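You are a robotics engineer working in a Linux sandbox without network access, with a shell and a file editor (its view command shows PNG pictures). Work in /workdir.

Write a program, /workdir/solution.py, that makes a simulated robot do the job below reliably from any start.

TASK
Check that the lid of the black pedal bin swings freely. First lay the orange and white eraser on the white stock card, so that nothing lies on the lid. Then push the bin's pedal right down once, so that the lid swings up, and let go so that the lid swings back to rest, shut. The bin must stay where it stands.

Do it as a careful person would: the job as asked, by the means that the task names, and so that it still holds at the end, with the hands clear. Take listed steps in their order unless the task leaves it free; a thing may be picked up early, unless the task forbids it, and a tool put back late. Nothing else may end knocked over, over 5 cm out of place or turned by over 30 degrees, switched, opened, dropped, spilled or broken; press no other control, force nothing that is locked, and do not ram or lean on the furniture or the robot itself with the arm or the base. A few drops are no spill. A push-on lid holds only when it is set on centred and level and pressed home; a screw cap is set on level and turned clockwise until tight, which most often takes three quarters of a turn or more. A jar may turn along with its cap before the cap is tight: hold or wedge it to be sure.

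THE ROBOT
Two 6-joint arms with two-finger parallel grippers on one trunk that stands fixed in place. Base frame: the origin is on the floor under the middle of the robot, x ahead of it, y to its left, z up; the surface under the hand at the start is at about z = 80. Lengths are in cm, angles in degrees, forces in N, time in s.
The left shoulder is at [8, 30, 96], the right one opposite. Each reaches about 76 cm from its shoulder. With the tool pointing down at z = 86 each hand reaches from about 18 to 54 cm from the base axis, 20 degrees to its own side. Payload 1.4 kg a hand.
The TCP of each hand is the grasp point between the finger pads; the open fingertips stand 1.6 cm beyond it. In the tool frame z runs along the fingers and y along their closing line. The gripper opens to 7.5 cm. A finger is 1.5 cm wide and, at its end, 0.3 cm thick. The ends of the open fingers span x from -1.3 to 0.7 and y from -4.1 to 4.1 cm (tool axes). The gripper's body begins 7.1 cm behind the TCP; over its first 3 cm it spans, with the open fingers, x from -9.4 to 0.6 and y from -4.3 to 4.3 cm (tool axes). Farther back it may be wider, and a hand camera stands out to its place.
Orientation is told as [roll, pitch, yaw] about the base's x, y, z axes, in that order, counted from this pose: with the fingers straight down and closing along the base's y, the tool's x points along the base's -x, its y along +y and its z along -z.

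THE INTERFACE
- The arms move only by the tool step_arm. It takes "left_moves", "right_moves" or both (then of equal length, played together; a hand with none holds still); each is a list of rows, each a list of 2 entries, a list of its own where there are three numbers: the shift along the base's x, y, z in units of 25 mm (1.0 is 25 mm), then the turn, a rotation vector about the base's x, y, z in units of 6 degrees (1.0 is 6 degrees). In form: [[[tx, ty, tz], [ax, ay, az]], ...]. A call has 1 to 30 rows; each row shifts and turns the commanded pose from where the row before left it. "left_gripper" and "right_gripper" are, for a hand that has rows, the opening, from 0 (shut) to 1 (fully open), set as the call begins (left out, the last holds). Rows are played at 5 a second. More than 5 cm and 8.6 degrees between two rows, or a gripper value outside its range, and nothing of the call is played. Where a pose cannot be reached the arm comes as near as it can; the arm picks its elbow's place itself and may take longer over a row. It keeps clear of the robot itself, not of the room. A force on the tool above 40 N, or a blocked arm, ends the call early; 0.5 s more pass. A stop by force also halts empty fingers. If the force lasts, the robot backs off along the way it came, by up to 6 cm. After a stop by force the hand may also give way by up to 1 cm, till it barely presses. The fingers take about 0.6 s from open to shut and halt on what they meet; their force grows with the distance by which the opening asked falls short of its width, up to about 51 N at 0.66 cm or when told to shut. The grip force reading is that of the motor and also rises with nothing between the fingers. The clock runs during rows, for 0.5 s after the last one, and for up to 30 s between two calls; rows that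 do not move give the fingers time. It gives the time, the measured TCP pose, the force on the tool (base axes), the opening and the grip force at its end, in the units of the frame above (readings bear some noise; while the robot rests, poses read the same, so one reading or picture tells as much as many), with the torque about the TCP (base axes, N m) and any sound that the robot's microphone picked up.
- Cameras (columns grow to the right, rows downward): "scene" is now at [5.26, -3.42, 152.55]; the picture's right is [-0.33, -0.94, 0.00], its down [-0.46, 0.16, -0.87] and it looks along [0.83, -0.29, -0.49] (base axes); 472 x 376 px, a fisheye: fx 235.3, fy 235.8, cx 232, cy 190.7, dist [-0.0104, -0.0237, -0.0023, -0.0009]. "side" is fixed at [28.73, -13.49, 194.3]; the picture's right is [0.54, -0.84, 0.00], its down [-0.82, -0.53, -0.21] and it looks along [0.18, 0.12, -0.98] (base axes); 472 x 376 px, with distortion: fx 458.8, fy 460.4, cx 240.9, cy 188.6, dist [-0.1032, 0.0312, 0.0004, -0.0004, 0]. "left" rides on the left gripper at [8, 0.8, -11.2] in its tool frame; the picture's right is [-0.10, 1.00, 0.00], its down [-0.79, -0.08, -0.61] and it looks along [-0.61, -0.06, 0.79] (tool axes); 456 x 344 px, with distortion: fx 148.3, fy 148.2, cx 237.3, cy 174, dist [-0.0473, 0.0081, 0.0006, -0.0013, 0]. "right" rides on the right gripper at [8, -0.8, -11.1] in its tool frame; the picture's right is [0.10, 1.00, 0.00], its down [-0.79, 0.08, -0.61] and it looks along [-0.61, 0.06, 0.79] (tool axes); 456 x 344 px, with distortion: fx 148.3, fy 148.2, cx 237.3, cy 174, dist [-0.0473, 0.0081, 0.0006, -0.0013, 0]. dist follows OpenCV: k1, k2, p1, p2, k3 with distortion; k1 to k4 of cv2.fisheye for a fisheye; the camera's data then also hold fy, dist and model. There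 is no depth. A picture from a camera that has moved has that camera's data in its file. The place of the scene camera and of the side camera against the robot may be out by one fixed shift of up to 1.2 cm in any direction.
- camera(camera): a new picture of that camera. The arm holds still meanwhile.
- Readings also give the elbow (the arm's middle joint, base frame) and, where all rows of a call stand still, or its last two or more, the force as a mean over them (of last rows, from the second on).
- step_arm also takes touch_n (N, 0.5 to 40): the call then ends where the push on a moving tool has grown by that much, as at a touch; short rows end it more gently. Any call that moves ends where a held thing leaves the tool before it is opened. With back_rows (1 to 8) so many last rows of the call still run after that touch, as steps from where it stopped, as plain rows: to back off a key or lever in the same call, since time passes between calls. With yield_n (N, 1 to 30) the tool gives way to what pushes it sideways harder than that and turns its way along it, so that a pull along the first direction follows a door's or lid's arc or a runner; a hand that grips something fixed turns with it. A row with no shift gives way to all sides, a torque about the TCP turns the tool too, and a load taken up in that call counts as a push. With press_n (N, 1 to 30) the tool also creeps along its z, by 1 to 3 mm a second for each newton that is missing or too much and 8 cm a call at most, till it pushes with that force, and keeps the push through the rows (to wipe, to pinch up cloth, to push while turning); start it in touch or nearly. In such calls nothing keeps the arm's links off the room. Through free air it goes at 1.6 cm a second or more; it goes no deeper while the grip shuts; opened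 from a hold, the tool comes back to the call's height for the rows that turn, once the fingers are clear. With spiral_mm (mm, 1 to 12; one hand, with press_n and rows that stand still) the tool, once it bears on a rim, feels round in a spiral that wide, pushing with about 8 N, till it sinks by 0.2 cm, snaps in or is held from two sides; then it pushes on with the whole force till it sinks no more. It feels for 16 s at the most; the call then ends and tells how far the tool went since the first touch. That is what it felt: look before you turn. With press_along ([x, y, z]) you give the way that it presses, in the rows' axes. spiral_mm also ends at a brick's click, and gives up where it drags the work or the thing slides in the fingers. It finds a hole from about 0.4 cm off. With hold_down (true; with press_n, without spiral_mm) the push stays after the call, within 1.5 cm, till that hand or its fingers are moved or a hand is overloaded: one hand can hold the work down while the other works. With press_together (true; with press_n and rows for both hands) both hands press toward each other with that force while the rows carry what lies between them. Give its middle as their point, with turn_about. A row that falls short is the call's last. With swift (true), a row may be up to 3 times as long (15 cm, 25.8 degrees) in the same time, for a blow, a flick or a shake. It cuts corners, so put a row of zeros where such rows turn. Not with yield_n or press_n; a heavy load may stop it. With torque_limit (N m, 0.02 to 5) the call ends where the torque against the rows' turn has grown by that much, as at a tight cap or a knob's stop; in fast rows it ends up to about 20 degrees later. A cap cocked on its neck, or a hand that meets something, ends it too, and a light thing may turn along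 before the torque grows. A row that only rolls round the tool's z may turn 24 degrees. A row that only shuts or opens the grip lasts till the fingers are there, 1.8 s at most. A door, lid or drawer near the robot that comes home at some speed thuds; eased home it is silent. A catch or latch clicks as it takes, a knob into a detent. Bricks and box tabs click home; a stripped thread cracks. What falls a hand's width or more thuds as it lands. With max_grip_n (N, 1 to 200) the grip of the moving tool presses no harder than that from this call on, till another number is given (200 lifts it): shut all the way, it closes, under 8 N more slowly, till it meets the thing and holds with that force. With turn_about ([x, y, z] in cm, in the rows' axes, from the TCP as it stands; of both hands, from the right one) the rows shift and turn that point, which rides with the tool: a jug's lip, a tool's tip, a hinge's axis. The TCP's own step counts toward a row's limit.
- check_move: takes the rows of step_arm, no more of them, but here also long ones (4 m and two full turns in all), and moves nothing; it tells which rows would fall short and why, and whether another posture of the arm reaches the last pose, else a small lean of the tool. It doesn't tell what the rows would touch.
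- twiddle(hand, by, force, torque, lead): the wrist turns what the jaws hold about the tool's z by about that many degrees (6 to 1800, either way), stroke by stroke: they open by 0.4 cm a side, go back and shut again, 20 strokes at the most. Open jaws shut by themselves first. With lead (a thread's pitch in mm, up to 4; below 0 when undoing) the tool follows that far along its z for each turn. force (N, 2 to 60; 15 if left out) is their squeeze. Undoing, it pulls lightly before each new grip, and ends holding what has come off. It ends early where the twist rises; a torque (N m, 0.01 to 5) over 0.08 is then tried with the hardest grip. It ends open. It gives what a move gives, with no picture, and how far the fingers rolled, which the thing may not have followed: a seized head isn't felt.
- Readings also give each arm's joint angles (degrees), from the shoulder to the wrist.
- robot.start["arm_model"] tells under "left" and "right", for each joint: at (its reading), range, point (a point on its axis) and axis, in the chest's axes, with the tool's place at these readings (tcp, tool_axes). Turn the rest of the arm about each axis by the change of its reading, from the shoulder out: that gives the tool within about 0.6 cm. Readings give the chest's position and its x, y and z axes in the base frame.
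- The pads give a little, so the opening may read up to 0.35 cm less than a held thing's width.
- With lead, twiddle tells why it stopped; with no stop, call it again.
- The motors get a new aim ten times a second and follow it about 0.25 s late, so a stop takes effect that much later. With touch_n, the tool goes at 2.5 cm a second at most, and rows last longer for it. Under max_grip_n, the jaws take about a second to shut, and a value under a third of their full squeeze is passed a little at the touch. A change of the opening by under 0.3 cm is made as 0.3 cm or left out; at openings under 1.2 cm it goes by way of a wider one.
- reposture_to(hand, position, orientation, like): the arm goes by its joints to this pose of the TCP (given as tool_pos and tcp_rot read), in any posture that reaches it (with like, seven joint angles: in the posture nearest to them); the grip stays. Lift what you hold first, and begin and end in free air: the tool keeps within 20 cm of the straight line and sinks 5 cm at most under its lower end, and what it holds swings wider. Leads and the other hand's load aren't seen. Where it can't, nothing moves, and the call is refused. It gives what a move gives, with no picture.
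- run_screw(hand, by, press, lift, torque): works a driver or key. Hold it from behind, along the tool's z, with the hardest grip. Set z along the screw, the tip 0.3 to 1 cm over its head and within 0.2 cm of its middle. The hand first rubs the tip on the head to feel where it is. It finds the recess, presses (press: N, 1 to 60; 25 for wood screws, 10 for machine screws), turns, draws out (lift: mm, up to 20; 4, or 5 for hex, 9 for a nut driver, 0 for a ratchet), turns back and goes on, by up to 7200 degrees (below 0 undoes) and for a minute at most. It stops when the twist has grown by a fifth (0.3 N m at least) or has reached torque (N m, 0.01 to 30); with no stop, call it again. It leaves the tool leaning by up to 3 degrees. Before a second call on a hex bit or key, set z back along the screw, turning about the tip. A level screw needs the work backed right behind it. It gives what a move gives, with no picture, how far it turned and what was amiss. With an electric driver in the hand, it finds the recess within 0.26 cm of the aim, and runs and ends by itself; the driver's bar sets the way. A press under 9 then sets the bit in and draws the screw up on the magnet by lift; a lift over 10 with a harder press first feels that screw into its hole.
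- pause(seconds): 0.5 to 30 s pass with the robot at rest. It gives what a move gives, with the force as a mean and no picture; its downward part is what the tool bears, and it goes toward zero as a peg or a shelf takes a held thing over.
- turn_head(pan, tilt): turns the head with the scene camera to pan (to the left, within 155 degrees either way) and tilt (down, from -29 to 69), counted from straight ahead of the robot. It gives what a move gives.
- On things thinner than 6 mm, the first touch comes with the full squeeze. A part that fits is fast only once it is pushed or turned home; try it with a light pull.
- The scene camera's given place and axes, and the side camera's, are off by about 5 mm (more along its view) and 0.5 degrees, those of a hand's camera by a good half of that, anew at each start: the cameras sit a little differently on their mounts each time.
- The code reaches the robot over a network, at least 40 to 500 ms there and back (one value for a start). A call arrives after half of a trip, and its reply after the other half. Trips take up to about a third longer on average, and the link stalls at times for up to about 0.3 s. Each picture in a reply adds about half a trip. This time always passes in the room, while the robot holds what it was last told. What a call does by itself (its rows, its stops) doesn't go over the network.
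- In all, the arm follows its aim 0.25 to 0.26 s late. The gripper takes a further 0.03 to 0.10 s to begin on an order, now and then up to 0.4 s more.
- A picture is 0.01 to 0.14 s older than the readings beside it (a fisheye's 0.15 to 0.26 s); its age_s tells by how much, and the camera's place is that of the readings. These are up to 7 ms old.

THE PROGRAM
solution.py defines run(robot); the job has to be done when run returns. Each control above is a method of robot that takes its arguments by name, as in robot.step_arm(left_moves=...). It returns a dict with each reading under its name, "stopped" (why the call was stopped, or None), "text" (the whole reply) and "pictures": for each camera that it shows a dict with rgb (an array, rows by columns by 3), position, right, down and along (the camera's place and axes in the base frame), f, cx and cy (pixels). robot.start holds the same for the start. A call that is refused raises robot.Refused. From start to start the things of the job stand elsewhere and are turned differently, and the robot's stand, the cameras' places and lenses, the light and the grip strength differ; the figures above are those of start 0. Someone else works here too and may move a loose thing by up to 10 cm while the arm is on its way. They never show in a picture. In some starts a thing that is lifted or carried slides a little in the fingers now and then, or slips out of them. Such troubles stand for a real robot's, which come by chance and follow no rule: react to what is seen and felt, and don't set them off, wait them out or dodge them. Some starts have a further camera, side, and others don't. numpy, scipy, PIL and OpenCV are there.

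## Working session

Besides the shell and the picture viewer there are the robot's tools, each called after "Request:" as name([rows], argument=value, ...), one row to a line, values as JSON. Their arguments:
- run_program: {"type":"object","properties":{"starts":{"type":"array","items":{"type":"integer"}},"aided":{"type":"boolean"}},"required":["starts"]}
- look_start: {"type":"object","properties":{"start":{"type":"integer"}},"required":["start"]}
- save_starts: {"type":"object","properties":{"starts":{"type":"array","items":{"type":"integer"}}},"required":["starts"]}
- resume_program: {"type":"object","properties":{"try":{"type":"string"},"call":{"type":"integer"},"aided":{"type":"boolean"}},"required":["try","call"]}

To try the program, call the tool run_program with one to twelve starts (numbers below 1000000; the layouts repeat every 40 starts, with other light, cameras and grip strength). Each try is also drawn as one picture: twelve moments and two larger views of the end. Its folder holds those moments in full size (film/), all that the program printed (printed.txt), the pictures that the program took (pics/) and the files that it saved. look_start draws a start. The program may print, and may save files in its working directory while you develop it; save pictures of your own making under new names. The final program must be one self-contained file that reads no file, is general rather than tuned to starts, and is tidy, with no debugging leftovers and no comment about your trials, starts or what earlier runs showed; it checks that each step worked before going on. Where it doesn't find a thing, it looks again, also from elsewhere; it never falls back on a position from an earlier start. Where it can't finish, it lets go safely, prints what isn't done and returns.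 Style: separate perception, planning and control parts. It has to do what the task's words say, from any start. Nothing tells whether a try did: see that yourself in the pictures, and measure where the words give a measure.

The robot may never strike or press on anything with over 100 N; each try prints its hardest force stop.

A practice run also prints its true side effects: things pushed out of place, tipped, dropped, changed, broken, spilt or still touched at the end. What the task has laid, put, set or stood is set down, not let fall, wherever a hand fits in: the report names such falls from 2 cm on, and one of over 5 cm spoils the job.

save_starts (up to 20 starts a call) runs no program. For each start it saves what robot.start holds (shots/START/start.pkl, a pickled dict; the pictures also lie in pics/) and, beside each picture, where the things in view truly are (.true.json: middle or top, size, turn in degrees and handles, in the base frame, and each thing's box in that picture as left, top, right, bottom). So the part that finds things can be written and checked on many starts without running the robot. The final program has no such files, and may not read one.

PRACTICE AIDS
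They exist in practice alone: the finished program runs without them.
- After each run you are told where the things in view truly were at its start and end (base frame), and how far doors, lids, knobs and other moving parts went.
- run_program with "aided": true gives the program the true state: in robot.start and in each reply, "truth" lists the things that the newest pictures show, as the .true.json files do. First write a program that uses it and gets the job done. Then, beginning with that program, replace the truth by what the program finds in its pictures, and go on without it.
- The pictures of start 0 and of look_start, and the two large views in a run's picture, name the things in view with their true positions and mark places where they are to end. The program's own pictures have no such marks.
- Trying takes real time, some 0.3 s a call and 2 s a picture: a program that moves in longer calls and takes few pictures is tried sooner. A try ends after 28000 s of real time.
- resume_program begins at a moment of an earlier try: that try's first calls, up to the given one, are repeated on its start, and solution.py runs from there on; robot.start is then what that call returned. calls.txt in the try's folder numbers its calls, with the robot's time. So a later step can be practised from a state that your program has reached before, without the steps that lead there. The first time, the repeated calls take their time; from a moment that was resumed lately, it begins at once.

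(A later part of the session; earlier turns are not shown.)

```bash
cd /workdir && wc -l src/*.py && cat src/a_geometry.py src/c_planning.py src/c_planning2.py
```

```text
  169 src/a_geometry.py
  297 src/b_1fit.py
  166 src/b_2things.py
  117 src/b_3eyes.py
  164 src/c_planning.py
  236 src/c_planning2.py
  103 src/d_control.py
  310 src/e_job.py
 1562 total
"""Lay the eraser on the stock card, then work the pedal bin's lid once by its pedal.

Parts: models of the things, perception, planning, control, and the job itself.
Lengths are in cm, angles in degrees and forces in N, all in the robot's base frame.
"""
import heapq
from copy import copy
from dataclasses import dataclass, replace
from itertools import islice, product

import cv2
import numpy as np
from scipy import ndimage
from scipy.spatial import ConvexHull
from scipy.spatial.transform import Rotation

# ======================================================================================
# Models of the things
# ======================================================================================

UP = np.array([0.0, 0.0, 1.0])
TABLE_Z = 80.0
CARD_SIZE = np.array([12.7, 7.6])
ERASER_SIZE = np.array([6.2, 2.2, 1.2])
SLEEVE_LENGTH = 3.95

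# The bin's own frame: origin under its middle, x out through the pedal.
BIN_RADIUS = 11.0
LID_PROFILE = np.array([(0.0, 38.95), (5.0, 38.6), (8.5, 37.55), (9.6, 36.9), (10.4, 36.1), (11.0, 35.1)])
RIM_BOTTOM = 32.9
BODY_PROFILE = [(10.4, 1.0), (10.8, 33.0)]
FOOT_PROFILE = [(10.9, 0.0), (10.9, 1.3)]
HINGE = np.array([-11.0, 0.0, 34.9])
LID_TAB = np.array([(10.5, -3.3, 34.75), (13.15, 3.3, 35.35)])
PEDAL = np.array([(11.3, -4.3, 3.4), (15.9, 4.3, 4.4)])
PEDAL_TRAVEL = 2.3
PRESS_RADIUS = 14.4


def unit(v):
    return v / np.linalg.norm(v, axis=-1, keepdims=True)


def wrap(angle, period=360.0):
    return (angle + period / 2) % period - period / 2


def turn_by(rotvec):
    return Rotation.from_rotvec(rotvec, degrees=True).as_matrix()


def turn_between(start, end):
    return Rotation.from_matrix(end @ start.T).as_rotvec(degrees=True)


def level(heading):
    return np.array([np.cos(np.radians(heading)), np.sin(np.radians(heading)), 0.0])


def heading_of(v):
    return float(np.degrees(np.arctan2(v[1], v[0])))


def joined(groups):
    """Joins groups of arrays, such as the centres and radii of balls, part by part."""
    return tuple(np.concatenate(parts) for parts in zip(*groups))


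def box_corners(low, high):
    return np.array(list(product(*zip(low, high))), float)


@dataclass(frozen=True)
class Pose:
    """A frame: its origin p and its axes as the columns of R."""
    p: np.ndarray
    R: np.ndarray

    def to_base(self, points):
        return np.asarray(points, float) @ self.R.T + self.p

    def to_local(self, points):
        return (np.asarray(points, float) - self.p) @ self.R

    def shifted(self, shift):
        return Pose(self.p + shift, self.R)

    def carried(self, old, new):
        """This frame, riding along with another that goes from old to new."""
        return Pose(new.to_base(old.to_local(self.p)), new.R @ old.R.T @ self.R)

    def toward(self, other, part):
        return Pose(self.p + part * (other.p - self.p),
                    turn_by(part * turn_between(self.R, other.R)) @ self.R)

    @property
    def yaw(self):
        return heading_of(self.R[:, 0])


def upright(point, yaw):
    return Pose(np.array(point, float), turn_by(yaw * UP))


def tilt_to(normal):
    return Rotation.align_vectors([normal], [UP])[0].as_matrix()


def lid_height(bin_, point):
    radius = np.hypot(*(point - bin_.p)[:2])
    return bin_.p[2] + float(np.interp(radius, *LID_PROFILE.T))


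def pedal_spot(bin_):
    return bin_.to_base([PRESS_RADIUS, 0, PEDAL[1, 2]])


def eraser_on_table(point, yaw):
    return upright([point[0], point[1], TABLE_Z + ERASER_SIZE[2] / 2], yaw)


def eraser_on_lid(bin_, point, yaw):
    slope = [lid_height(bin_, point - step) - lid_height(bin_, point + step) for step in np.eye(3)[:2]]
    normal = unit(np.array([*slope, 2.0]))
    centre = np.array([point[0], point[1], lid_height(bin_, point) + ERASER_SIZE[2] / 2])
    return Pose(centre, tilt_to(normal) @ turn_by(yaw * UP))


def is_on_lid(eraser):
    return eraser.p[2] > TABLE_Z + LID_PROFILE[-1, 1] / 2


def margin_on_card(eraser, card):
    """How far inside the card's edges the eraser's outermost corner lies."""
    corners = card.to_local(eraser.to_base(box_corners(-ERASER_SIZE / 2, ERASER_SIZE / 2)))
    return float((CARD_SIZE / 2 - np.abs(corners[:, :2])).min())


@dataclass(frozen=True)
class Scene:
    """Where the things are. The eraser's x axis points to its orange end."""
    bin: Pose
    card: Pose
    eraser: Pose

    def with_bin(self, bin_):
        """The same scene with the bin, and an eraser on its lid, put elsewhere."""
        return Scene(bin_, self.card, self.eraser.carried(self.bin, bin_) if is_on_lid(self.eraser) else self.eraser)


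@dataclass(frozen=True)
class Hold:
    """How the eraser sits in a hand.

    It is level when the fingers have that lean, with its middle so far ahead of the pads, and its yaw is so much
    more than their heading.
    """
    side: str
    lean: float
    ahead: float
    yaw: float

    @property
    def endwise(self):
        return abs(wrap(self.yaw, 180)) > 45


class Setback(Exception):
    """A step didn't work out."""


# ======================================================================================
# Planning
# ======================================================================================

TOOL_DOWN = np.diag([-1.0, 1.0, -1.0])
FULL_GAP = 7.5
FINGERTIP = np.array([0.5, 0.0, 1.6])
SHUT_TIP = np.array([0.1, 0.0, 1.6])
PADS = np.array([0.0, 0.0, 0.6])
BEST_LEAN = 36
HOVER_HEIGHT, READY_HEIGHT = 7.0, 2.2
LOOKOUT_RANGE = 25.0
SWEEP_COST = 2.0
REST_REACH, REST_TURN, REST_Z = 27.0, 18.0, 100.0
REACH_RESERVE = 0.8
JOINT_RESERVE = 4.0
TRAVEL_MARGINS = (5.0, 3.0, 1.0)
ARM_SPACING = 3.0

# The fingers' skew to the eraser's length, and how far their tips reach beyond its middle.
GRASP_STYLES = [*product(range(-45, 46, 9), (0.8, 0.2, -0.4, -1.1)), (90, 1.0), (90, 0.4)]


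def aim(heading, lean, roll=0.0):
    """Tool axes that lean from straight down toward a heading, then roll about the fingers."""
    return turn_by(heading * UP) @ turn_by([0, -lean, 0]) @ TOOL_DOWN @ turn_by(roll * UP)


def chain(start, end, count):
    return np.linspace(np.asarray(start, float), np.asarray(end, float), count)


class ArmModel:
    """Closed-form kinematics of one arm, and its shape as a set of balls."""

    def __init__(self, start, side):
        model = start["arm_model"][side]
        joints = [i for i, (low, high) in enumerate(model["range"]) if high > low]
        points = np.array(model["point"])[joints] + start["chest position"]
        axes = np.array(model["axis"])[joints]
        tool = Pose(np.array(model["tcp"]) + start["chest position"], np.array(model["tool_axes"]).T)
        self.side = side
        self.limits = np.array(model["range"])[joints]
        self.base = np.array([*points[0, :2], points[1, 2]])
        self.shoulder_offset = np.linalg.norm(points[1] - self.base)
        self.upper, self.fore = np.linalg.norm(np.diff(points[1:4], axis=0), axis=1)
        bend = np.arccos(unit(points[2] - points[1]) @ unit(points[3] - points[2]))
        self.straight_elbow = model["at"][joints[2]] - np.degrees(bend)
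        wrist = points[4] + axes[4] * ((points[5] - points[4]) @ axes[4])
        self.wrist_in_tool = tool.to_local(wrist)
        self.wrist_link = np.linalg.norm(wrist - points[3])
        self.camera_in_tool = tool.to_local(start["pictures"][side]["position"])
        outward = np.sign(self.base[1]) * REST_TURN
        self.rest = Pose(self.base * [1, 1, 0] + REST_REACH * level(outward) + REST_Z * UP, aim(outward, 20))

    def posture(self, pose, reserve=1.0):
        """The arm's joints at a tool pose, or None where it doesn't reach it with a reserve."""
        wrist = pose.to_base(self.wrist_in_tool)
        out = unit((wrist - self.base) * [1, 1, 0])
        across = np.cross(UP, out)
        fingers = pose.R[:, 2]
        link = unit(fingers - across * (fingers @ across))
        swing_axis = np.cross(link, across)
        shoulder = self.base + self.shoulder_offset * out
        knuckle = wrist - self.wrist_link * link
        span = np.linalg.norm(knuckle - shoulder)
        spare = self.upper + self.fore - span
        if spare < reserve * REACH_RESERVE or span < 12.0:
            return None
        inner = np.arccos(min(1.0, (self.upper ** 2 + span ** 2 - self.fore ** 2) / (2 * self.upper * span)))
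        first = np.arctan2((knuckle - shoulder) @ out, (knuckle - shoulder)[2]) - inner
        elbow = shoulder + self.upper * (np.sin(first) * out + np.cos(first) * UP)
        second = np.arctan2((knuckle - elbow) @ out, (knuckle - elbow)[2])
        bend = wrap(np.degrees(second - first)) + self.straight_elbow
        pitch = wrap(np.degrees(np.arctan2(link @ out, link[2]) - first) - bend)
        swing = 90 + np.degrees(np.arcsin(fingers @ across))
        roll = np.degrees(np.arctan2(swing_axis @ pose.R[:, 1], -swing_axis @ pose.R[:, 0]))
        angles = np.array([heading_of(out), np.degrees(first), bend, pitch, swing, roll])
        room = np.minimum(angles - self.limits[:, 0], self.limits[:, 1] - angles).min()
        if room < reserve * JOINT_RESERVE:
            return None
        tube = np.radians(self.straight_elbow) + second
        tube_start = knuckle - 0.97 * self.fore * (np.sin(tube) * out + np.cos(tube) * UP)
        return Posture(pose, angles, spare, room, shoulder, elbow, tube_start, knuckle, wrist, swing_axis)

    def within_reach(self, pose):
        """The pose, drawn in toward the shoulder as far as the arm needs."""
        inward = unit(self.base - pose.to_base(self.wrist_in_tool))
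        nearer = (pose.shifted(pull * inward) for pull in np.arange(0, 3, 0.2))
        return next((other for other in nearer if self.posture(other, reserve=0.25)), pose)

    def camera_balls(self, pose):
        x, y, z = self.camera_in_tool
        centres = np.vstack([[x + 0.7, y, z - 1.0], chain([0, y, z - 1.1], [x - 1, y, z - 1.1], 5)])
        return pose.to_base(centres), np.array([1.65] + [0.8] * 5)

    @staticmethod
    def gripper_balls(pose, gap):
        """The gripper without the ends of its fingers."""
        half = gap / 2
        fingers = [(x, s * (half + y), z, r) for s in (-1, 1) for x, y, z, r in (
            (-0.4, 0.8, -3.5, 1.0), (-0.7, 1.3, -6.0, 1.3), (-3.0, 0.8, -3.5, 1.0),
            (-4.4, 1.3, -6.0, 1.3), (-8.3, 1.3, -6.5, 1.2))]
        plate = [(x, y, -8.0, 1.3) for x in (-0.6, -4.4, -8.2) for y in (-3.2, 0, 3.2)]
        motors = [(-4.4, 0, z, 3.3) for z in (-11, -14, -17)] + [(-8.0, 0, -10.5, 2.0)]
        balls = np.array(fingers + plate + motors)
        return pose.to_base(balls[:, :3]), balls[:, 3]

    @staticmethod
    def finger_balls(pose, gap):
        """The ends of the fingers."""
        balls = np.array([(x, s * (gap / 2 + y), z, r) for s in (-1, 1) for x, y, z, r in (
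            (0.0, 0.3, 1.1, 0.6), (-0.2, 0.5, 0.0, 0.8), (-0.3, 0.7, -1.6, 1.0))])
        return pose.to_base(balls[:, :3]), balls[:, 3]

    @staticmethod
    def link_balls(posture):
        motor = [posture.wrist + along * posture.swing_axis for along in (4.5, 7.5)]
        centres = np.vstack([motor, [posture.knuckle], chain(posture.tube_start, posture.knuckle, 8),
                             chain(posture.shoulder, posture.elbow, 5)])
        return centres, np.array([3.8] * 2 + [4.3] + [3.7] * 8 + [4.5] * 5)

    def balls(self, posture, gap):
        return joined([self.camera_balls(posture.pose), self.gripper_balls(posture.pose, gap),
                       self.link_balls(posture)])


@dataclass(frozen=True)
class Posture:
    pose: Pose
    angles: np.ndarray
    spare_reach: float
    spare_angle: float
    shoulder: np.ndarray
    elbow: np.ndarray
    tube_start: np.ndarray
    knuckle: np.ndarray
    wrist: np.ndarray
    swing_axis: np.ndarray


def distance_to_box(points, box):
    beyond = np.maximum(box[0] - points, points - box[1])
    return np.linalg.norm(np.maximum(beyond, 0), axis=1) + np.minimum(beyond.max(axis=1), 0)


def distance_to_bin(bin_, points, with_pedal=True):
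    local = bin_.to_local(points)
    section = np.column_stack([np.hypot(local[:, 0], local[:, 1]), local[:, 2]])
    outline = np.vstack([LID_PROFILE, [(BIN_RADIUS, -5.0)]])
    edges = np.diff(outline, axis=0)
    offsets = section[:, None] - outline[:-1]
    part = np.clip((offsets * edges).sum(2) / (edges ** 2).sum(1), 0, 1)
    distance = np.linalg.norm(offsets - part[..., None] * edges, axis=2).min(1)
    inside = (section[:, 0] < BIN_RADIUS) & (section[:, 1] < np.interp(section[:, 0], *LID_PROFILE.T))
    distance = np.minimum(np.where(inside, -distance, distance), distance_to_box(local, LID_TAB))
    return np.minimum(distance, distance_to_box(local, PEDAL)) if with_pedal else distance


def clearance(bin_, balls, with_pedal=True):
    centres, radii = balls
    return float((np.minimum(distance_to_bin(bin_, centres, with_pedal), centres[:, 2] - TABLE_Z) - radii).min())


@dataclass(frozen=True)
class Grasp:
    """How a hand takes the eraser: across its width or, where it must, from end to end.

    With a sweep the fingers don't shut: one of them pushes the eraser's near end that far, into line with them.
    """
    pose: Pose
    heading: float
    hold: Hold
    sweep: np.ndarray
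    cost: float


@dataclass(frozen=True)
class Placing:
    """How a hand sets the eraser down: it comes down along poses, the last with the eraser flat."""
    poses: list
    eraser: Pose
    heading: float
    lean: float
    cost: float


def shortfall(value, wanted):
    return max(0.0, wanted - value)


def leans_over_the_table(swing):
    """Low down the wrist stays near the arm's own line, so that it keeps off what stands around."""
    return [lean for lean in range(0, 49, 6) if np.sin(np.radians(lean)) * np.radians(abs(swing)) < 0.3]


def straddle(skew, shift):
    """For fingers at a skew to the eraser: how far aside to centre them, and the room on each side."""
    outline = np.vstack([chain([-1, s, 0], [1, s, 0], 13) for s in (-1, 1)]) * ERASER_SIZE / 2
    outline = outline @ turn_by(skew * UP)
    aside = outline[outline[:, 0] < shift + 1.0, 1]
    return (aside.max() + aside.min()) / 2, (FULL_GAP - np.ptp(aside)) / 2


def bite(skew, shift):
    """How far the fingertips reach past the corner of the eraser that they meet."""
    return shift + abs(ERASER_SIZE * [1, -1, 0] / 2 @ level(abs(skew)))


def squeezes_out(skew, shift):
    """Whether fingers that shut like this might shoot the eraser out instead of lining it up."""
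    return bite(skew, shift) < 1.4 + 0.06 * shortfall(18, abs(wrap(skew, 90)))


def distance_to_line(points, start, end):
    way = end - start
    part = np.clip((points - start) @ way / (way @ way), 0, 1)
    return np.linalg.norm(points - start - part[:, None] * way, axis=1)


class Planner:
    """Poses and routes for one arm, clear of the bin, the table and the other arm."""

    def __init__(self, arm, bin_, other_balls, gap=FULL_GAP):
        self.arm, self.bin, self.other_balls, self.gap = arm, bin_, other_balls, gap

    def room(self, pose):
        """The least distance from the arm to anything at this pose; -inf if it is out of reach."""
        posture = self.arm.posture(pose, reserve=0.3)
        if posture is None:
            return -np.inf
        centres, radii = balls = self.arm.balls(posture, self.gap)
        others, other_radii = self.other_balls
        apart = np.linalg.norm(centres[:, None] - others, axis=2) - radii[:, None] - other_radii
        return min(clearance(self.bin, balls), float(apart.min()) - ARM_SPACING)

    def strain(self, pose):
        """How tight a pose with the fingertips on a surface is; inf if it won't do."""
        posture = self.arm.posture(pose)
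        if posture is None:
            return np.inf
        room = min(clearance(self.bin, self.arm.camera_balls(pose)),
                   clearance(self.bin, self.arm.link_balls(posture)))
        if room < 0.2 or self.room(pose) < -0.3:
            return np.inf
        return (shortfall(room, 2.4) + shortfall(room, 1.2) + 0.35 * shortfall(posture.spare_reach, 3.5)
                + 0.05 * shortfall(posture.spare_angle, 15))

    def above(self, pose, heading, height):
        """A pose so much higher, and as far back as the arm needs; None if there is none."""
        if height < HOVER_HEIGHT:
            ways, needed = [level(heading)], min(0.3, self.room(pose))
        else:
            ways, needed = [level(heading), level(heading_of(pose.p - self.arm.base))], 4.0
        for back, way in product((0.0, 0.3, 0.6, 1.0, 1.4, 1.8), ways):
            higher = pose.shifted(height * (UP - back * way))
            posture = self.arm.posture(higher)
            if posture and posture.spare_reach > REACH_RESERVE + 0.1 * height and self.room(higher) > needed:
                return higher
        return None

    def is_approachable(self, pose, heading):
        return all(self.above(pose, heading, height) for height in (READY_HEIGHT, HOVER_HEIGHT))

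    def lookout(self, grasp, head):
        """A pose behind the grasp, with the whole lid in the hand's view and the eraser in the head's."""
        hover, options = self.above(grasp.pose, grasp.heading, HOVER_HEIGHT), []
        for angle, back in product(range(-60, 61, 30), range(0, 21, 4)):
            pose = hover.shifted(-back * level(grasp.heading + angle))
            posture = self.arm.posture(pose)
            if posture and self.room(pose) > 4.0:
                sight = (self.bin.p - pose.to_base(self.arm.camera_in_tool))[:2]
                centres, radii = joined([self.arm.balls(posture, self.gap), self.arm.finger_balls(pose, self.gap)])
                hides = (distance_to_line(centres, head, grasp.pose.p) - radii).min() < 4.5
                options.append((0.05 * back + 0.5 * shortfall(np.linalg.norm(sight), LOOKOUT_RANGE) + 1.5 * hides
                                + 0.05 * shortfall(20, abs(wrap(heading_of(sight) - grasp.heading))), pose))
        return min(options, key=lambda option: option[0])[1]

    def grasps(self, eraser, skew, shift, heading):
        """The grasps of one style, at each lean that will do."""
        slope, swing = tilt_to(eraser.R[:, 2]), abs(wrap(heading - heading_of(eraser.p - self.arm.base)))
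        aside, room = straddle(skew, shift)
        ahead, across, sweep = slope @ level(heading), slope @ level(heading + 90), np.zeros(3)
        cost = 0.8 * shortfall(room, 2.0) + 0.004 * swing
        if squeezes_out(skew, shift):
            cost += SWEEP_COST + 0.8 * shortfall(bite(skew, shift), 1.8)
            sweep = -np.sign(aside) * (abs(aside) + (FULL_GAP - ERASER_SIZE[1]) / 2 + 0.5) * across
        else:
            cost += 0.45 * shortfall(bite(skew, shift), 3.4) + 0.015 * abs(wrap(skew, 90))
        if swing > (65 if is_on_lid(eraser) else 100) or bite(skew, shift) < 0.6:
            return
        tip = eraser.to_base([0, 0, -ERASER_SIZE[2] / 2]) + shift * ahead + aside * across
        yaw = 90 * round((eraser.yaw - heading) / 90) if skew == 90 else 180 * round((eraser.yaw - heading) / 180)
        for lean in range(44, 90, 3) if is_on_lid(eraser) else leans_over_the_table(swing):
            axes = slope @ aim(heading, lean)
            pose = Pose(tip - axes @ FINGERTIP, axes)
            strain = self.strain(pose)
            if sweep.any():
                strain = max(strain, self.strain(pose.shifted(sweep)))
            if np.isfinite(strain):
                hold = Hold(self.arm.side, lean, (eraser.p - pose.to_base(PADS)) @ ahead, yaw)
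                yield Grasp(pose, heading, hold, sweep,
                            cost + strain + 0.015 * abs(lean - BEST_LEAN) + 0.03 * shortfall(75, lean))

    def grasp(self, eraser, extra_cost):
        """The best grasp of the eraser, or None."""
        options = [replace(grasp, cost=grasp.cost + extra_cost(grasp))
                   for (skew, shift), flip in product(GRASP_STYLES, (0, 180))
                   for grasp in self.grasps(eraser, skew, shift, wrap(eraser.yaw + skew + flip))]
        options.sort(key=lambda option: option.cost)
        return next((g for g in options if self.is_approachable(g.pose, g.heading)), None)

    def placing(self, hold, spots, extra_cost):
        """The best way to set the held eraser down on one of the spots, or None."""
        options = []
        ways = [(swing, lean) for swing in range(-60, 61, 10) for lean in leans_over_the_table(swing)]
        for spot, (swing, lean) in product(spots, ways):
            heading = heading_of(spot - self.arm.base) + swing
            axes = aim(heading, lean)
            flat = Pose(spot - hold.ahead * level(heading) - np.append((axes @ PADS)[:2], (axes @ FINGERTIP)[2]), axes)
            cost = self.strain(flat) + 0.03 * abs(lean - hold.lean) + 0.003 * abs(swing)
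            if np.isfinite(cost):
                placing = Placing(self.lowering(hold, flat, heading, hold.lean - lean),
                                  eraser_on_table(spot, heading + hold.yaw), heading, lean, cost)
                options.append(replace(placing, cost=cost + extra_cost(placing)))
        options.sort(key=lambda option: option.cost)
        return next((p for p in options if np.isfinite(p.cost) and self.is_approachable(p.poses[0], p.heading)), None)

    @staticmethod
    def lowering(hold, flat, heading, tilt):
        """A tilted eraser lands on its low end; the hand then goes round that end till it lies flat."""
        low_side = np.sign(tilt)
        lever = max(0.0, ERASER_SIZE[int(hold.endwise)] / 2 + low_side * hold.ahead)
        return [flat.shifted(lever * (low_side * (1 - np.cos(angle)) * level(heading) + np.sin(angle) * UP))
                for angle in np.radians(np.linspace(min(abs(tilt), 80), 0, 4))]

    def press(self):
        """The pose of shut fingers on the pedal that loads the wrist least, and its cost; or None."""
        spot = pedal_spot(self.bin)
        facing, options = self.bin.yaw + 180, []
        for swing, lean, roll in product(range(-30, 31, 10), range(10, 31, 5), (-105, -90, -75, 75, 90, 105)):
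            axes = aim(facing + swing, lean, roll)
            pose = Pose(spot - axes @ SHUT_TIP, axes)
            postures = [self.arm.posture(pose.shifted(z * UP)) for z in (-PEDAL_TRAVEL, 0, READY_HEIGHT)]
            if not all(postures):
                continue
            room = min(clearance(self.bin, self.arm.balls(posture, 0), with_pedal=False) for posture in postures)
            lever = np.linalg.norm((spot - postures[0].knuckle)[:2])
            if room > 1.0:
                options.append((lever + 4 * shortfall(room, 2.5), pose))
        return min(options, key=lambda option: option[0], default=None)

    def line_is_clear(self, start, end, margin):
        """Whether the straight move keeps the margin, but near its ends where they have less."""
        def room(pose):
            tips = self.arm.finger_balls(pose, self.gap)
            return min(self.room(pose), clearance(self.bin, tips))

        length = max(np.linalg.norm(end.p - start.p), 0.4 * np.linalg.norm(turn_between(start.R, end.R)))
        first, last = (max(room(pose), -2.0) - 0.4 for pose in (start, end))
        return all(room(start.toward(end, part)) > min(margin, first + 0.04 * margin * part * length,
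                                                       last + 0.04 * margin * (1 - part) * length)
                   for part in np.linspace(0, 1, int(length / 2) + 3)[1:-1])

    def stations(self, margin):
        """Poses in free air that a route may pass through."""
        inward = -np.sign(self.arm.base[1])
        for turn, reach, (z, leans) in product((0, 15, 30, 42, 52, 62), (30, 40, 50), (
                (97, (25, 45)), (112, (45, 65)), (128, (65, 80)))):
            point = self.arm.base * [1, 1, 0] + reach * level(inward * turn) + z * UP
            poses = (Pose(point, aim(inward * turn, lean)) for lean in leans)
            yield from islice((pose for pose in poses if self.room(pose) > margin + 0.5), 1)

    def route(self, start, goal, table_front):
        """A chain of straight moves to the goal with as wide a margin as can be had; or None."""
        return next(filter(None, (self.shortest_route(start, goal, table_front, margin)
                                  for margin in TRAVEL_MARGINS)), None)

    def shortest_route(self, start, goal, table_front, margin):
        """Stations in front of the table count as a long way round."""
        def effort(a, b):
            return np.linalg.norm(a.p - b.p) + 0.15 * np.linalg.norm(turn_between(a.R, b.R))

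        nodes = [start, *self.stations(margin), goal]
        ahead = [effort(node, goal) for node in nodes]
        queue, settled = [(0.0, 0.0, [0])], set()
        while queue:
            _, cost, path = heapq.heappop(queue)
            here = path[-1]
            if here in settled or (here and not self.line_is_clear(nodes[path[-2]], nodes[here], margin)):
                continue
            if here == len(nodes) - 1:
                return [nodes[i] for i in path[1:]]
            settled.add(here)
            for i in set(range(len(nodes))) - settled:
                total = cost + effort(nodes[here], nodes[i]) + 3 + 5 * shortfall(nodes[i].p[0], table_front)
                heapq.heappush(queue, (total + ahead[i], total, path + [i]))
        return None
```

```bash
cd /workdir && cat src/d_control.py src/e_job.py
```

```text
# ======================================================================================
# Control
# ======================================================================================

SHIFT_UNIT, TURN_UNIT, MAX_ROWS = 2.5, 6.0, 30
STILL = [[0.0, 0.0, 0.0], [0.0, 0.0, 0.0]]
FIRM_GRIP, GENTLE_GRIP = 25, 5
MAX_PRESS = 30.0


class Hand:
    """Moves one hand. Keeps the pose that it was last aimed at, which the soft joints trail."""

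    def __init__(self, robot, side):
        self.robot, self.side = robot, side
        self.arm = ArmModel(robot.start, side)
        self.read(robot.start)
        self.aimed = self.pose

    def read(self, reply):
        tilt = Rotation.from_euler("xyz", reply[f"{self.side}_tcp_rot"], degrees=True).as_matrix()
        self.pose = Pose(np.array(reply[f"{self.side}_tool_pos"], float), tilt @ TOOL_DOWN)
        self.gap = reply[f"{self.side}_finger_gap"]
        self.force = np.array(reply.get(f"{self.side}_mean force", reply[f"{self.side}_force"]), float)

    def play(self, rows, opening=None, **options):
        if opening is not None:
            options[f"{self.side}_gripper"] = opening
        for first in range(0, len(rows), MAX_ROWS):
            reply = self.robot.step_arm(**{f"{self.side}_moves": rows[first:first + MAX_ROWS]}, **options)
            self.read(reply)
            if reply["stopped"] or "out of reach" in reply["text"]:
                self.aimed = self.pose
                raise Setback(f"the {self.side} arm stopped: {reply['stopped'] or 'out of reach'}")

    def move(self, poses, pace=3.0, rest=1, **options):
        """Aims at the poses in turn, at the pace in cm a row, and rests so many rows at each."""
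        rows = []
        for pose in map(self.arm.within_reach, poses):
            shift, turn = pose.p - self.aimed.p, turn_between(self.aimed.R, pose.R)
            count = int(max(np.linalg.norm(shift), np.linalg.norm(turn) / 2.2) / pace) + 1
            rows += [[(shift / count / SHIFT_UNIT).tolist(), (turn / count / TURN_UNIT).tolist()]] * count
            rows += [STILL] * rest
            self.aimed = pose
        self.play(rows, **options)

    def nudge(self, shift, **options):
        self.move([self.aimed.shifted(shift)], pace=1.0, **options)

    def corrected(self, goal):
        """The aim that takes the hand from where it is to the goal, trailing as it does now."""
        return Pose(self.aimed.p + goal.p - self.pose.p, goal.R @ self.pose.R.T @ self.aimed.R)

    def steer(self, goal, tolerance=0.25):
        """Brings the hand itself, not only its aim, to the goal."""
        for _ in range(3):
            if np.linalg.norm(goal.p - self.pose.p) < tolerance:
                break
            self.move([self.corrected(goal)], pace=1.0)

    @property
    def lag(self):
        """How far the hand is above its aim."""
        return self.pose.p[2] - self.aimed.p[2]

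    def land(self, height, free_lag, firmly=False):
        """Goes down till the hand rests lightly on something at about that height; returns how far above it.

        A touch shows as more lag than the hand had in free air. Higher up, it must be a firm one.
        """
        while self.pose.p[2] > height - 2.5:
            pressed = self.lag - free_lag
            if pressed > (1.7 if firmly or self.pose.p[2] > height + 0.5 else 0.8):
                self.nudge((pressed - 0.5) * UP)
                break
            self.nudge(-0.4 * UP)
        return self.pose.p[2] - height

    def sweep(self, way):
        """From resting on a surface, goes just over it along the way, and a little back."""
        over = self.aimed.shifted(0.9 * UP)
        self.move([over, over.shifted(way + 0.4 * unit(way)), over.shifted(way - 2 * unit(way))], pace=0.4, rest=2)

    def press(self, travel, step=0.5):
        """Pushes a sprung thing down from the touch on until it has gone that far and goes no farther."""
        heights = [self.pose.p[2]]
        while self.force[2] < MAX_PRESS and self.lag < 8.0:
            self.nudge(-step * UP, rest=2)
            heights.append(self.pose.p[2])
            gone = heights[0] - heights[-1]
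            if gone > travel + 1.5 or (gone > travel - 0.6 and heights[-3] - heights[-1] < 0.2):
                break
        return heights[0] - heights[-1]

    def grip(self, opening, force=FIRM_GRIP):
        self.play([STILL] * 7, opening, max_grip_n=force)

    def balls(self):
        posture = self.arm.posture(self.pose, reserve=-5.0)
        body = self.arm.balls(posture, self.gap) if posture else self.arm.gripper_balls(self.pose, self.gap)
        return joined([body, self.arm.finger_balls(self.pose, self.gap)])


# ======================================================================================
# The job
# ======================================================================================

ERASER_ROUNDS = 12
PEDAL_ROUNDS = 3
RELAY_COST = 0.5
LID_UP, LID_SHUT = 40, 15


class Job:
    def __init__(self, robot):
        self.hands = {side: Hand(robot, side) for side in ("left", "right")}
        self.eyes = Eyes(robot, self.hands)
        self.table_front = min(hand.pose.p[0] for hand in self.hands.values())
        self.scene = None
        self.held = None
        self.laid = None
        self.missed = []
        self.failed_placings = 0
        self.lid_as_seen = {}

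    def planner(self, side, bin_=None, gap=FULL_GAP):
        other = self.hands["left" if side == "right" else "right"]
        return Planner(self.hands[side].arm, bin_ or self.scene.bin, other.balls(), gap)

    def travel(self, hand, goal, bin_=None, opening=None, pace=3.0):
        gap = hand.gap if opening is None else opening * FULL_GAP
        table_front = self.table_front if self.held else -np.inf
        route = goal and self.planner(hand.side, bin_, gap).route(hand.pose, goal, table_front)
        if not route:
            raise Setback(f"the {hand.side} arm finds no clear way")
        hand.move(route, pace, opening=opening)

    def rise(self, hand, bin_=None):
        """Takes the hand up from a surface, at first in the plane of its fingers."""
        planner, heading = self.planner(hand.side, bin_), heading_of(np.cross(hand.pose.R[:, 1], UP))
        poses = [planner.above(hand.pose, heading, height) for height in (READY_HEIGHT, HOVER_HEIGHT)]
        hand.move([pose for pose in poses if pose] or [hand.pose.shifted(4 * (UP - level(heading)))], pace=1.5)

    def withdraw(self):
        """Takes the empty hands back, clear of the things and out of the head's view of them."""
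        for hand in self.hands.values():
            if np.linalg.norm(hand.pose.p - hand.arm.rest.p) < 3 or (self.held and self.held.side == hand.side):
                continue
            if self.scene:
                self.travel(hand, hand.arm.rest)
            else:
                hand.move([hand.pose.shifted(6 * UP), hand.arm.rest])

    # ---- Laying the eraser on the card

    def lay_eraser(self):
        """Moves the eraser till it is seen on the card. For a far card, one arm leaves it for the other."""
        for _ in range(ERASER_ROUNDS):
            try:
                self.withdraw()
                if self.held is None:
                    self.scene = self.eyes.survey(self.laid)
                    if not is_on_lid(self.scene.eraser) and margin_on_card(self.scene.eraser, self.scene.card) > -0.2:
                        return
                    self.pick_up(self.choose_grasp())
                if self.held:
                    self.set_down()
            except Setback as setback:
                print(f"Trying again: {setback}.")
                if self.held and not self.still_holds():
                    self.held = None
        raise Setback("the eraser isn't seen on the card")

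    def still_holds(self):
        return self.hands[self.held.side].gap > ERASER_SIZE[2] - 0.4

    def check_hold(self):
        if not self.still_holds():
            raise Setback("the eraser slipped out of the fingers")

    def scene_for(self, side):
        """The scene as that arm reckons places, as far as its camera has shown that yet."""
        if is_on_lid(self.scene.eraser) and side in self.lid_as_seen:
            return self.scene.with_bin(self.lid_as_seen[side])
        return self.scene

    def choose_grasp(self):
        def like_missed(grasp):
            return sum(0.4 for miss in self.missed
                       if miss.hold.side == grasp.hold.side and np.linalg.norm(miss.pose.p - grasp.pose.p) < 4
                       and abs(wrap(miss.heading - grasp.heading)) < 20)

        options = []
        for side in self.hands:
            scene = self.scene_for(side)
            grasp = self.planner(side, scene.bin).grasp(scene.eraser, like_missed)
            if grasp:
                placing = self.placing_on_card(grasp.hold)
                relay_cost = 1.0 + RELAY_COST if is_on_lid(scene.eraser) else 10.0
                options.append((grasp.cost + (0.4 * placing.cost if placing else relay_cost), grasp))
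        if not options:
            self.lid_as_seen.clear()
            raise Setback("no arm reaches the eraser")
        return min(options, key=lambda option: option[0])[1]

    def pick_up(self, grasp):
        """Takes the eraser; where there is no safe grasp of it, only turns it for the next round."""
        hand, scene = self.hands[grasp.hold.side], self.scene_for(grasp.hold.side)
        self.missed.append(grasp)
        if is_on_lid(scene.eraser):
            self.travel(hand, self.planner(hand.side, scene.bin).lookout(grasp, self.eyes.head_place), scene.bin, 1.0)
            scene = self.eyes.look_at_lid(hand, scene)
            self.eyes.check_unmoved()
            grasp = self.regrasp(hand, scene)
        try:
            for height, leeway in ((HOVER_HEIGHT, 4.0), (READY_HEIGHT, 2.0)):
                for _ in range(3):
                    goal = self.planner(hand.side, scene.bin).above(grasp.pose, grasp.heading, height)
                    self.travel(hand, goal, scene.bin, opening=1.0)
                    scene = self.eyes.look_at_eraser(hand, scene)
                    planned, grasp = grasp, self.regrasp(hand, scene)
                    if (np.linalg.norm(turn_between(planned.pose.R, grasp.pose.R)) < 15
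                            and np.linalg.norm(planned.pose.p - grasp.pose.p) < leeway):
                        break
                else:
                    raise Setback("the looks at the eraser don't agree")
            self.straddle_eraser(hand, grasp, scene.bin)
            if grasp.sweep.any():
                hand.sweep(grasp.sweep)
            else:
                self.close_on(hand, grasp.hold)
        finally:
            if np.linalg.norm(hand.pose.p - scene.eraser.p) < HOVER_HEIGHT:
                self.rise(hand, scene.bin)
        if self.held:
            self.check_hold()
            self.missed.pop()

    def regrasp(self, hand, scene):
        """The grasp for the eraser as the hand's camera has just shown it, with little turning of the hand."""
        if is_on_lid(scene.eraser):
            self.lid_as_seen[hand.side] = scene.bin
        grasp = self.planner(hand.side, scene.bin).grasp(
            scene.eraser, lambda other: 0.025 * np.linalg.norm(turn_between(other.pose.R, hand.pose.R)))
        if grasp is None:
            raise Setback(f"the {hand.side} arm doesn't reach the eraser")
        return grasp

    def straddle_eraser(self, hand, grasp, bin_):
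        hand.steer(self.planner(hand.side, bin_).above(grasp.pose, grasp.heading, READY_HEIGHT))
        hand.move([hand.corrected(grasp.pose.shifted(1.1 * UP))], pace=0.7)
        if hand.land(grasp.pose.p[2], hand.lag) > (0.9 if is_on_lid(self.scene.eraser) else 1.5):
            raise Setback("the fingers didn't get down beside the eraser")

    def close_on(self, hand, hold):
        """Shuts gently first, and firmly only on what is as wide as the eraser."""
        self.laid = None
        for force in (GENTLE_GRIP, FIRM_GRIP):
            hand.grip(0.0, force)
            gap = hand.gap
            if np.abs(gap + 0.05 - ERASER_SIZE).min() > 0.45 or hold.endwise != (gap > ERASER_SIZE[:2].mean()):
                hand.grip(1.0)
                raise Setback(f"the fingers shut to {gap:.1f} cm, which isn't the eraser")
        self.held = hold

    def placing_on_card(self, hold, like=None):
        def cost(placing):
            margin = margin_on_card(placing.eraser, self.scene.card)
            change = abs(wrap(placing.heading - like.heading)) + abs(placing.lean - like.lean) if like else 0
            off_middle = np.linalg.norm((placing.eraser.p - self.scene.card.p)[:2])
            return 0.8 * shortfall(margin, 1.6) + 0.2 * off_middle + 0.01 * change if margin > 0.3 else np.inf

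        spots = self.scene.card.to_base([[along, 0, 0] for along in (-2.2, 0, 2.2)])
        return self.planner(hold.side).placing(hold, spots, cost)

    def placing_for_relay(self):
        """On a bare part of the table, on the card's side of the bin, where both arms reach."""
        bin_y, card = self.scene.bin.p[1], self.scene.card
        spots = grid(self.table_front + np.array([3, 8]), bin_y + np.sign(card.p[1] - bin_y) * np.array([17, 21, 25]),
                     [TABLE_Z])

        def cost(placing):
            spot = placing.eraser.p
            return 2 * self.eyes.clutter_at(spot) + 0.15 * shortfall(np.linalg.norm(spot - self.scene.bin.p), 25)

        placing = self.planner(self.held.side).placing(self.held, spots, cost)
        if placing is None:
            raise Setback("there is no place for the eraser")
        return placing

    def set_down(self):
        """On the card; on the table where this arm doesn't get it there."""
        hand = self.hands[self.held.side]
        placing = self.placing_on_card(self.held) if self.failed_placings < 2 else None
        self.failed_placings += 1
        for _ in range(3):
            if placing is None:
                break
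            self.carry(hand, placing, HOVER_HEIGHT)
            card = self.scene.card
            self.scene, self.held = self.eyes.look_at_card(hand, self.scene, self.held)
            placing = self.placing_on_card(self.held, like=placing)
            if np.linalg.norm(self.scene.card.p - card.p) < 2.5:
                break
        self.release_on(hand, placing or self.placing_for_relay())
        self.failed_placings = 0

    def carry(self, hand, placing, height):
        self.travel(hand, self.planner(hand.side).above(placing.poses[0], placing.heading, height), pace=2.5)
        self.check_hold()

    def release_on(self, hand, placing):
        """Lowers the eraser in a gentle grip, in which it can turn till it lies flat, and lets go of it."""
        if hand.pose.p[2] > placing.poses[0].p[2] + HOVER_HEIGHT + 3:
            self.carry(hand, placing, HOVER_HEIGHT)
        self.carry(hand, placing, READY_HEIGHT + 1)
        try:
            hand.move([hand.corrected(placing.poses[0].shifted(1.6 * UP))], pace=0.7)
            free_lag = hand.lag
            hand.nudge(-0.8 * UP)
            self.laid = placing.eraser
            hand.grip(0.0, GENTLE_GRIP)
            start = hand.aimed.p - placing.poses[0].p
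            hand.move([Pose(pose.p + start, hand.aimed.R) for pose in placing.poses[1:]], pace=0.5, rest=0)
            hand.land(placing.poses[-1].p[2], free_lag, firmly=True)
            hand.grip(min(1.0, (hand.gap + 3.0) / FULL_GAP))
            self.held = None
        finally:
            self.rise(hand)

    # ---- Working the pedal

    def work_pedal(self):
        """Pushes the pedal right down and lets go. It starts afresh only as long as the pedal hasn't moved."""
        for _ in range(PEDAL_ROUNDS):
            try:
                hand, way_back = self.reach_pedal()
            except Setback as setback:
                print(f"Trying again: {setback}.")
                self.withdraw()
                self.scene = self.eyes.survey(self.laid)
                continue
            try:
                travel = hand.press(PEDAL_TRAVEL)
                angle = self.eyes.lid_angle()
            finally:
                hand.move(way_back[:1], pace=0.25)
                hand.move(way_back[1:])
                self.withdraw()
            if angle > LID_UP and travel > PEDAL_TRAVEL - 0.6:
                return
            if angle > LID_SHUT or travel > 1.0:
                raise Setback(f"the pedal went down {travel:.1f} cm and the lid rose {angle} degrees")
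        raise Setback("the pedal didn't move")

    def reach_pedal(self):
        """Sets shut fingertips on the pedal; returns the hand and the poses that it came by."""
        options = [(*press, side) for side in self.hands if (press := self.planner(side).press())]
        if not options:
            raise Setback("no arm reaches the pedal")
        _, pose, side = min(options, key=lambda option: option[0])
        hand, bin_, back = self.hands[side], self.scene.bin, -pose.R[:, 2]
        self.travel(hand, pose.shifted(HOVER_HEIGHT * back - 2 * level(bin_.yaw + 180)), opening=0.0)
        way_back = [hand.aimed]
        try:
            for offset, slack in ((3.5 * back, Eyes.FIRST_LOOK), (READY_HEIGHT * UP, Eyes.NEXT_LOOK)):
                seen = self.eyes.look_at_pedal(hand, bin_, slack)
                if seen is None:
                    raise Setback("the hand's camera doesn't make out the pedal")
                axes, bin_ = seen.R @ bin_.R.T @ pose.R, seen
                pose = Pose(pedal_spot(bin_) - axes @ SHUT_TIP, axes)
                hand.steer(pose.shifted(offset))
            way_back.insert(0, hand.aimed)
            hand.move([hand.corrected(pose.shifted(1.0 * UP))], pace=0.7)
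            if abs(hand.land(pose.p[2], hand.lag)) > 1.5:
                raise Setback("the fingers didn't meet the pedal")
        except Setback:
            hand.move(way_back)
            raise
        return hand, way_back

    # ---- The end

    def check_end(self):
        if self.eyes.lid_angle() > LID_SHUT:
            raise Setback("the lid didn't swing shut")
        self.lay_eraser()

    def let_go(self):
        """Sets down what is held and takes the hands clear, as far as that can be done."""
        try:
            if self.held:
                self.release_on(self.hands[self.held.side], self.placing_for_relay())
            self.withdraw()
        except Setback as setback:
            print(f"The hands aren't clear: {setback}.")


def run(robot):
    job = Job(robot)
    steps = [("lay the eraser on the card", job.lay_eraser),
             ("push the pedal right down and let go", job.work_pedal),
             ("see the lid shut and the eraser in place", job.check_end)]
    for number, (_, step) in enumerate(steps):
        try:
            step()
        except (Setback, robot.Refused) as trouble:
            job.let_go()
            print(f"Not done: {'; '.join(name for name, _ in steps[number:])} ({trouble}).")
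            return
    print("Done: the eraser lies on the card, and the lid swung up and fell shut again.")
```

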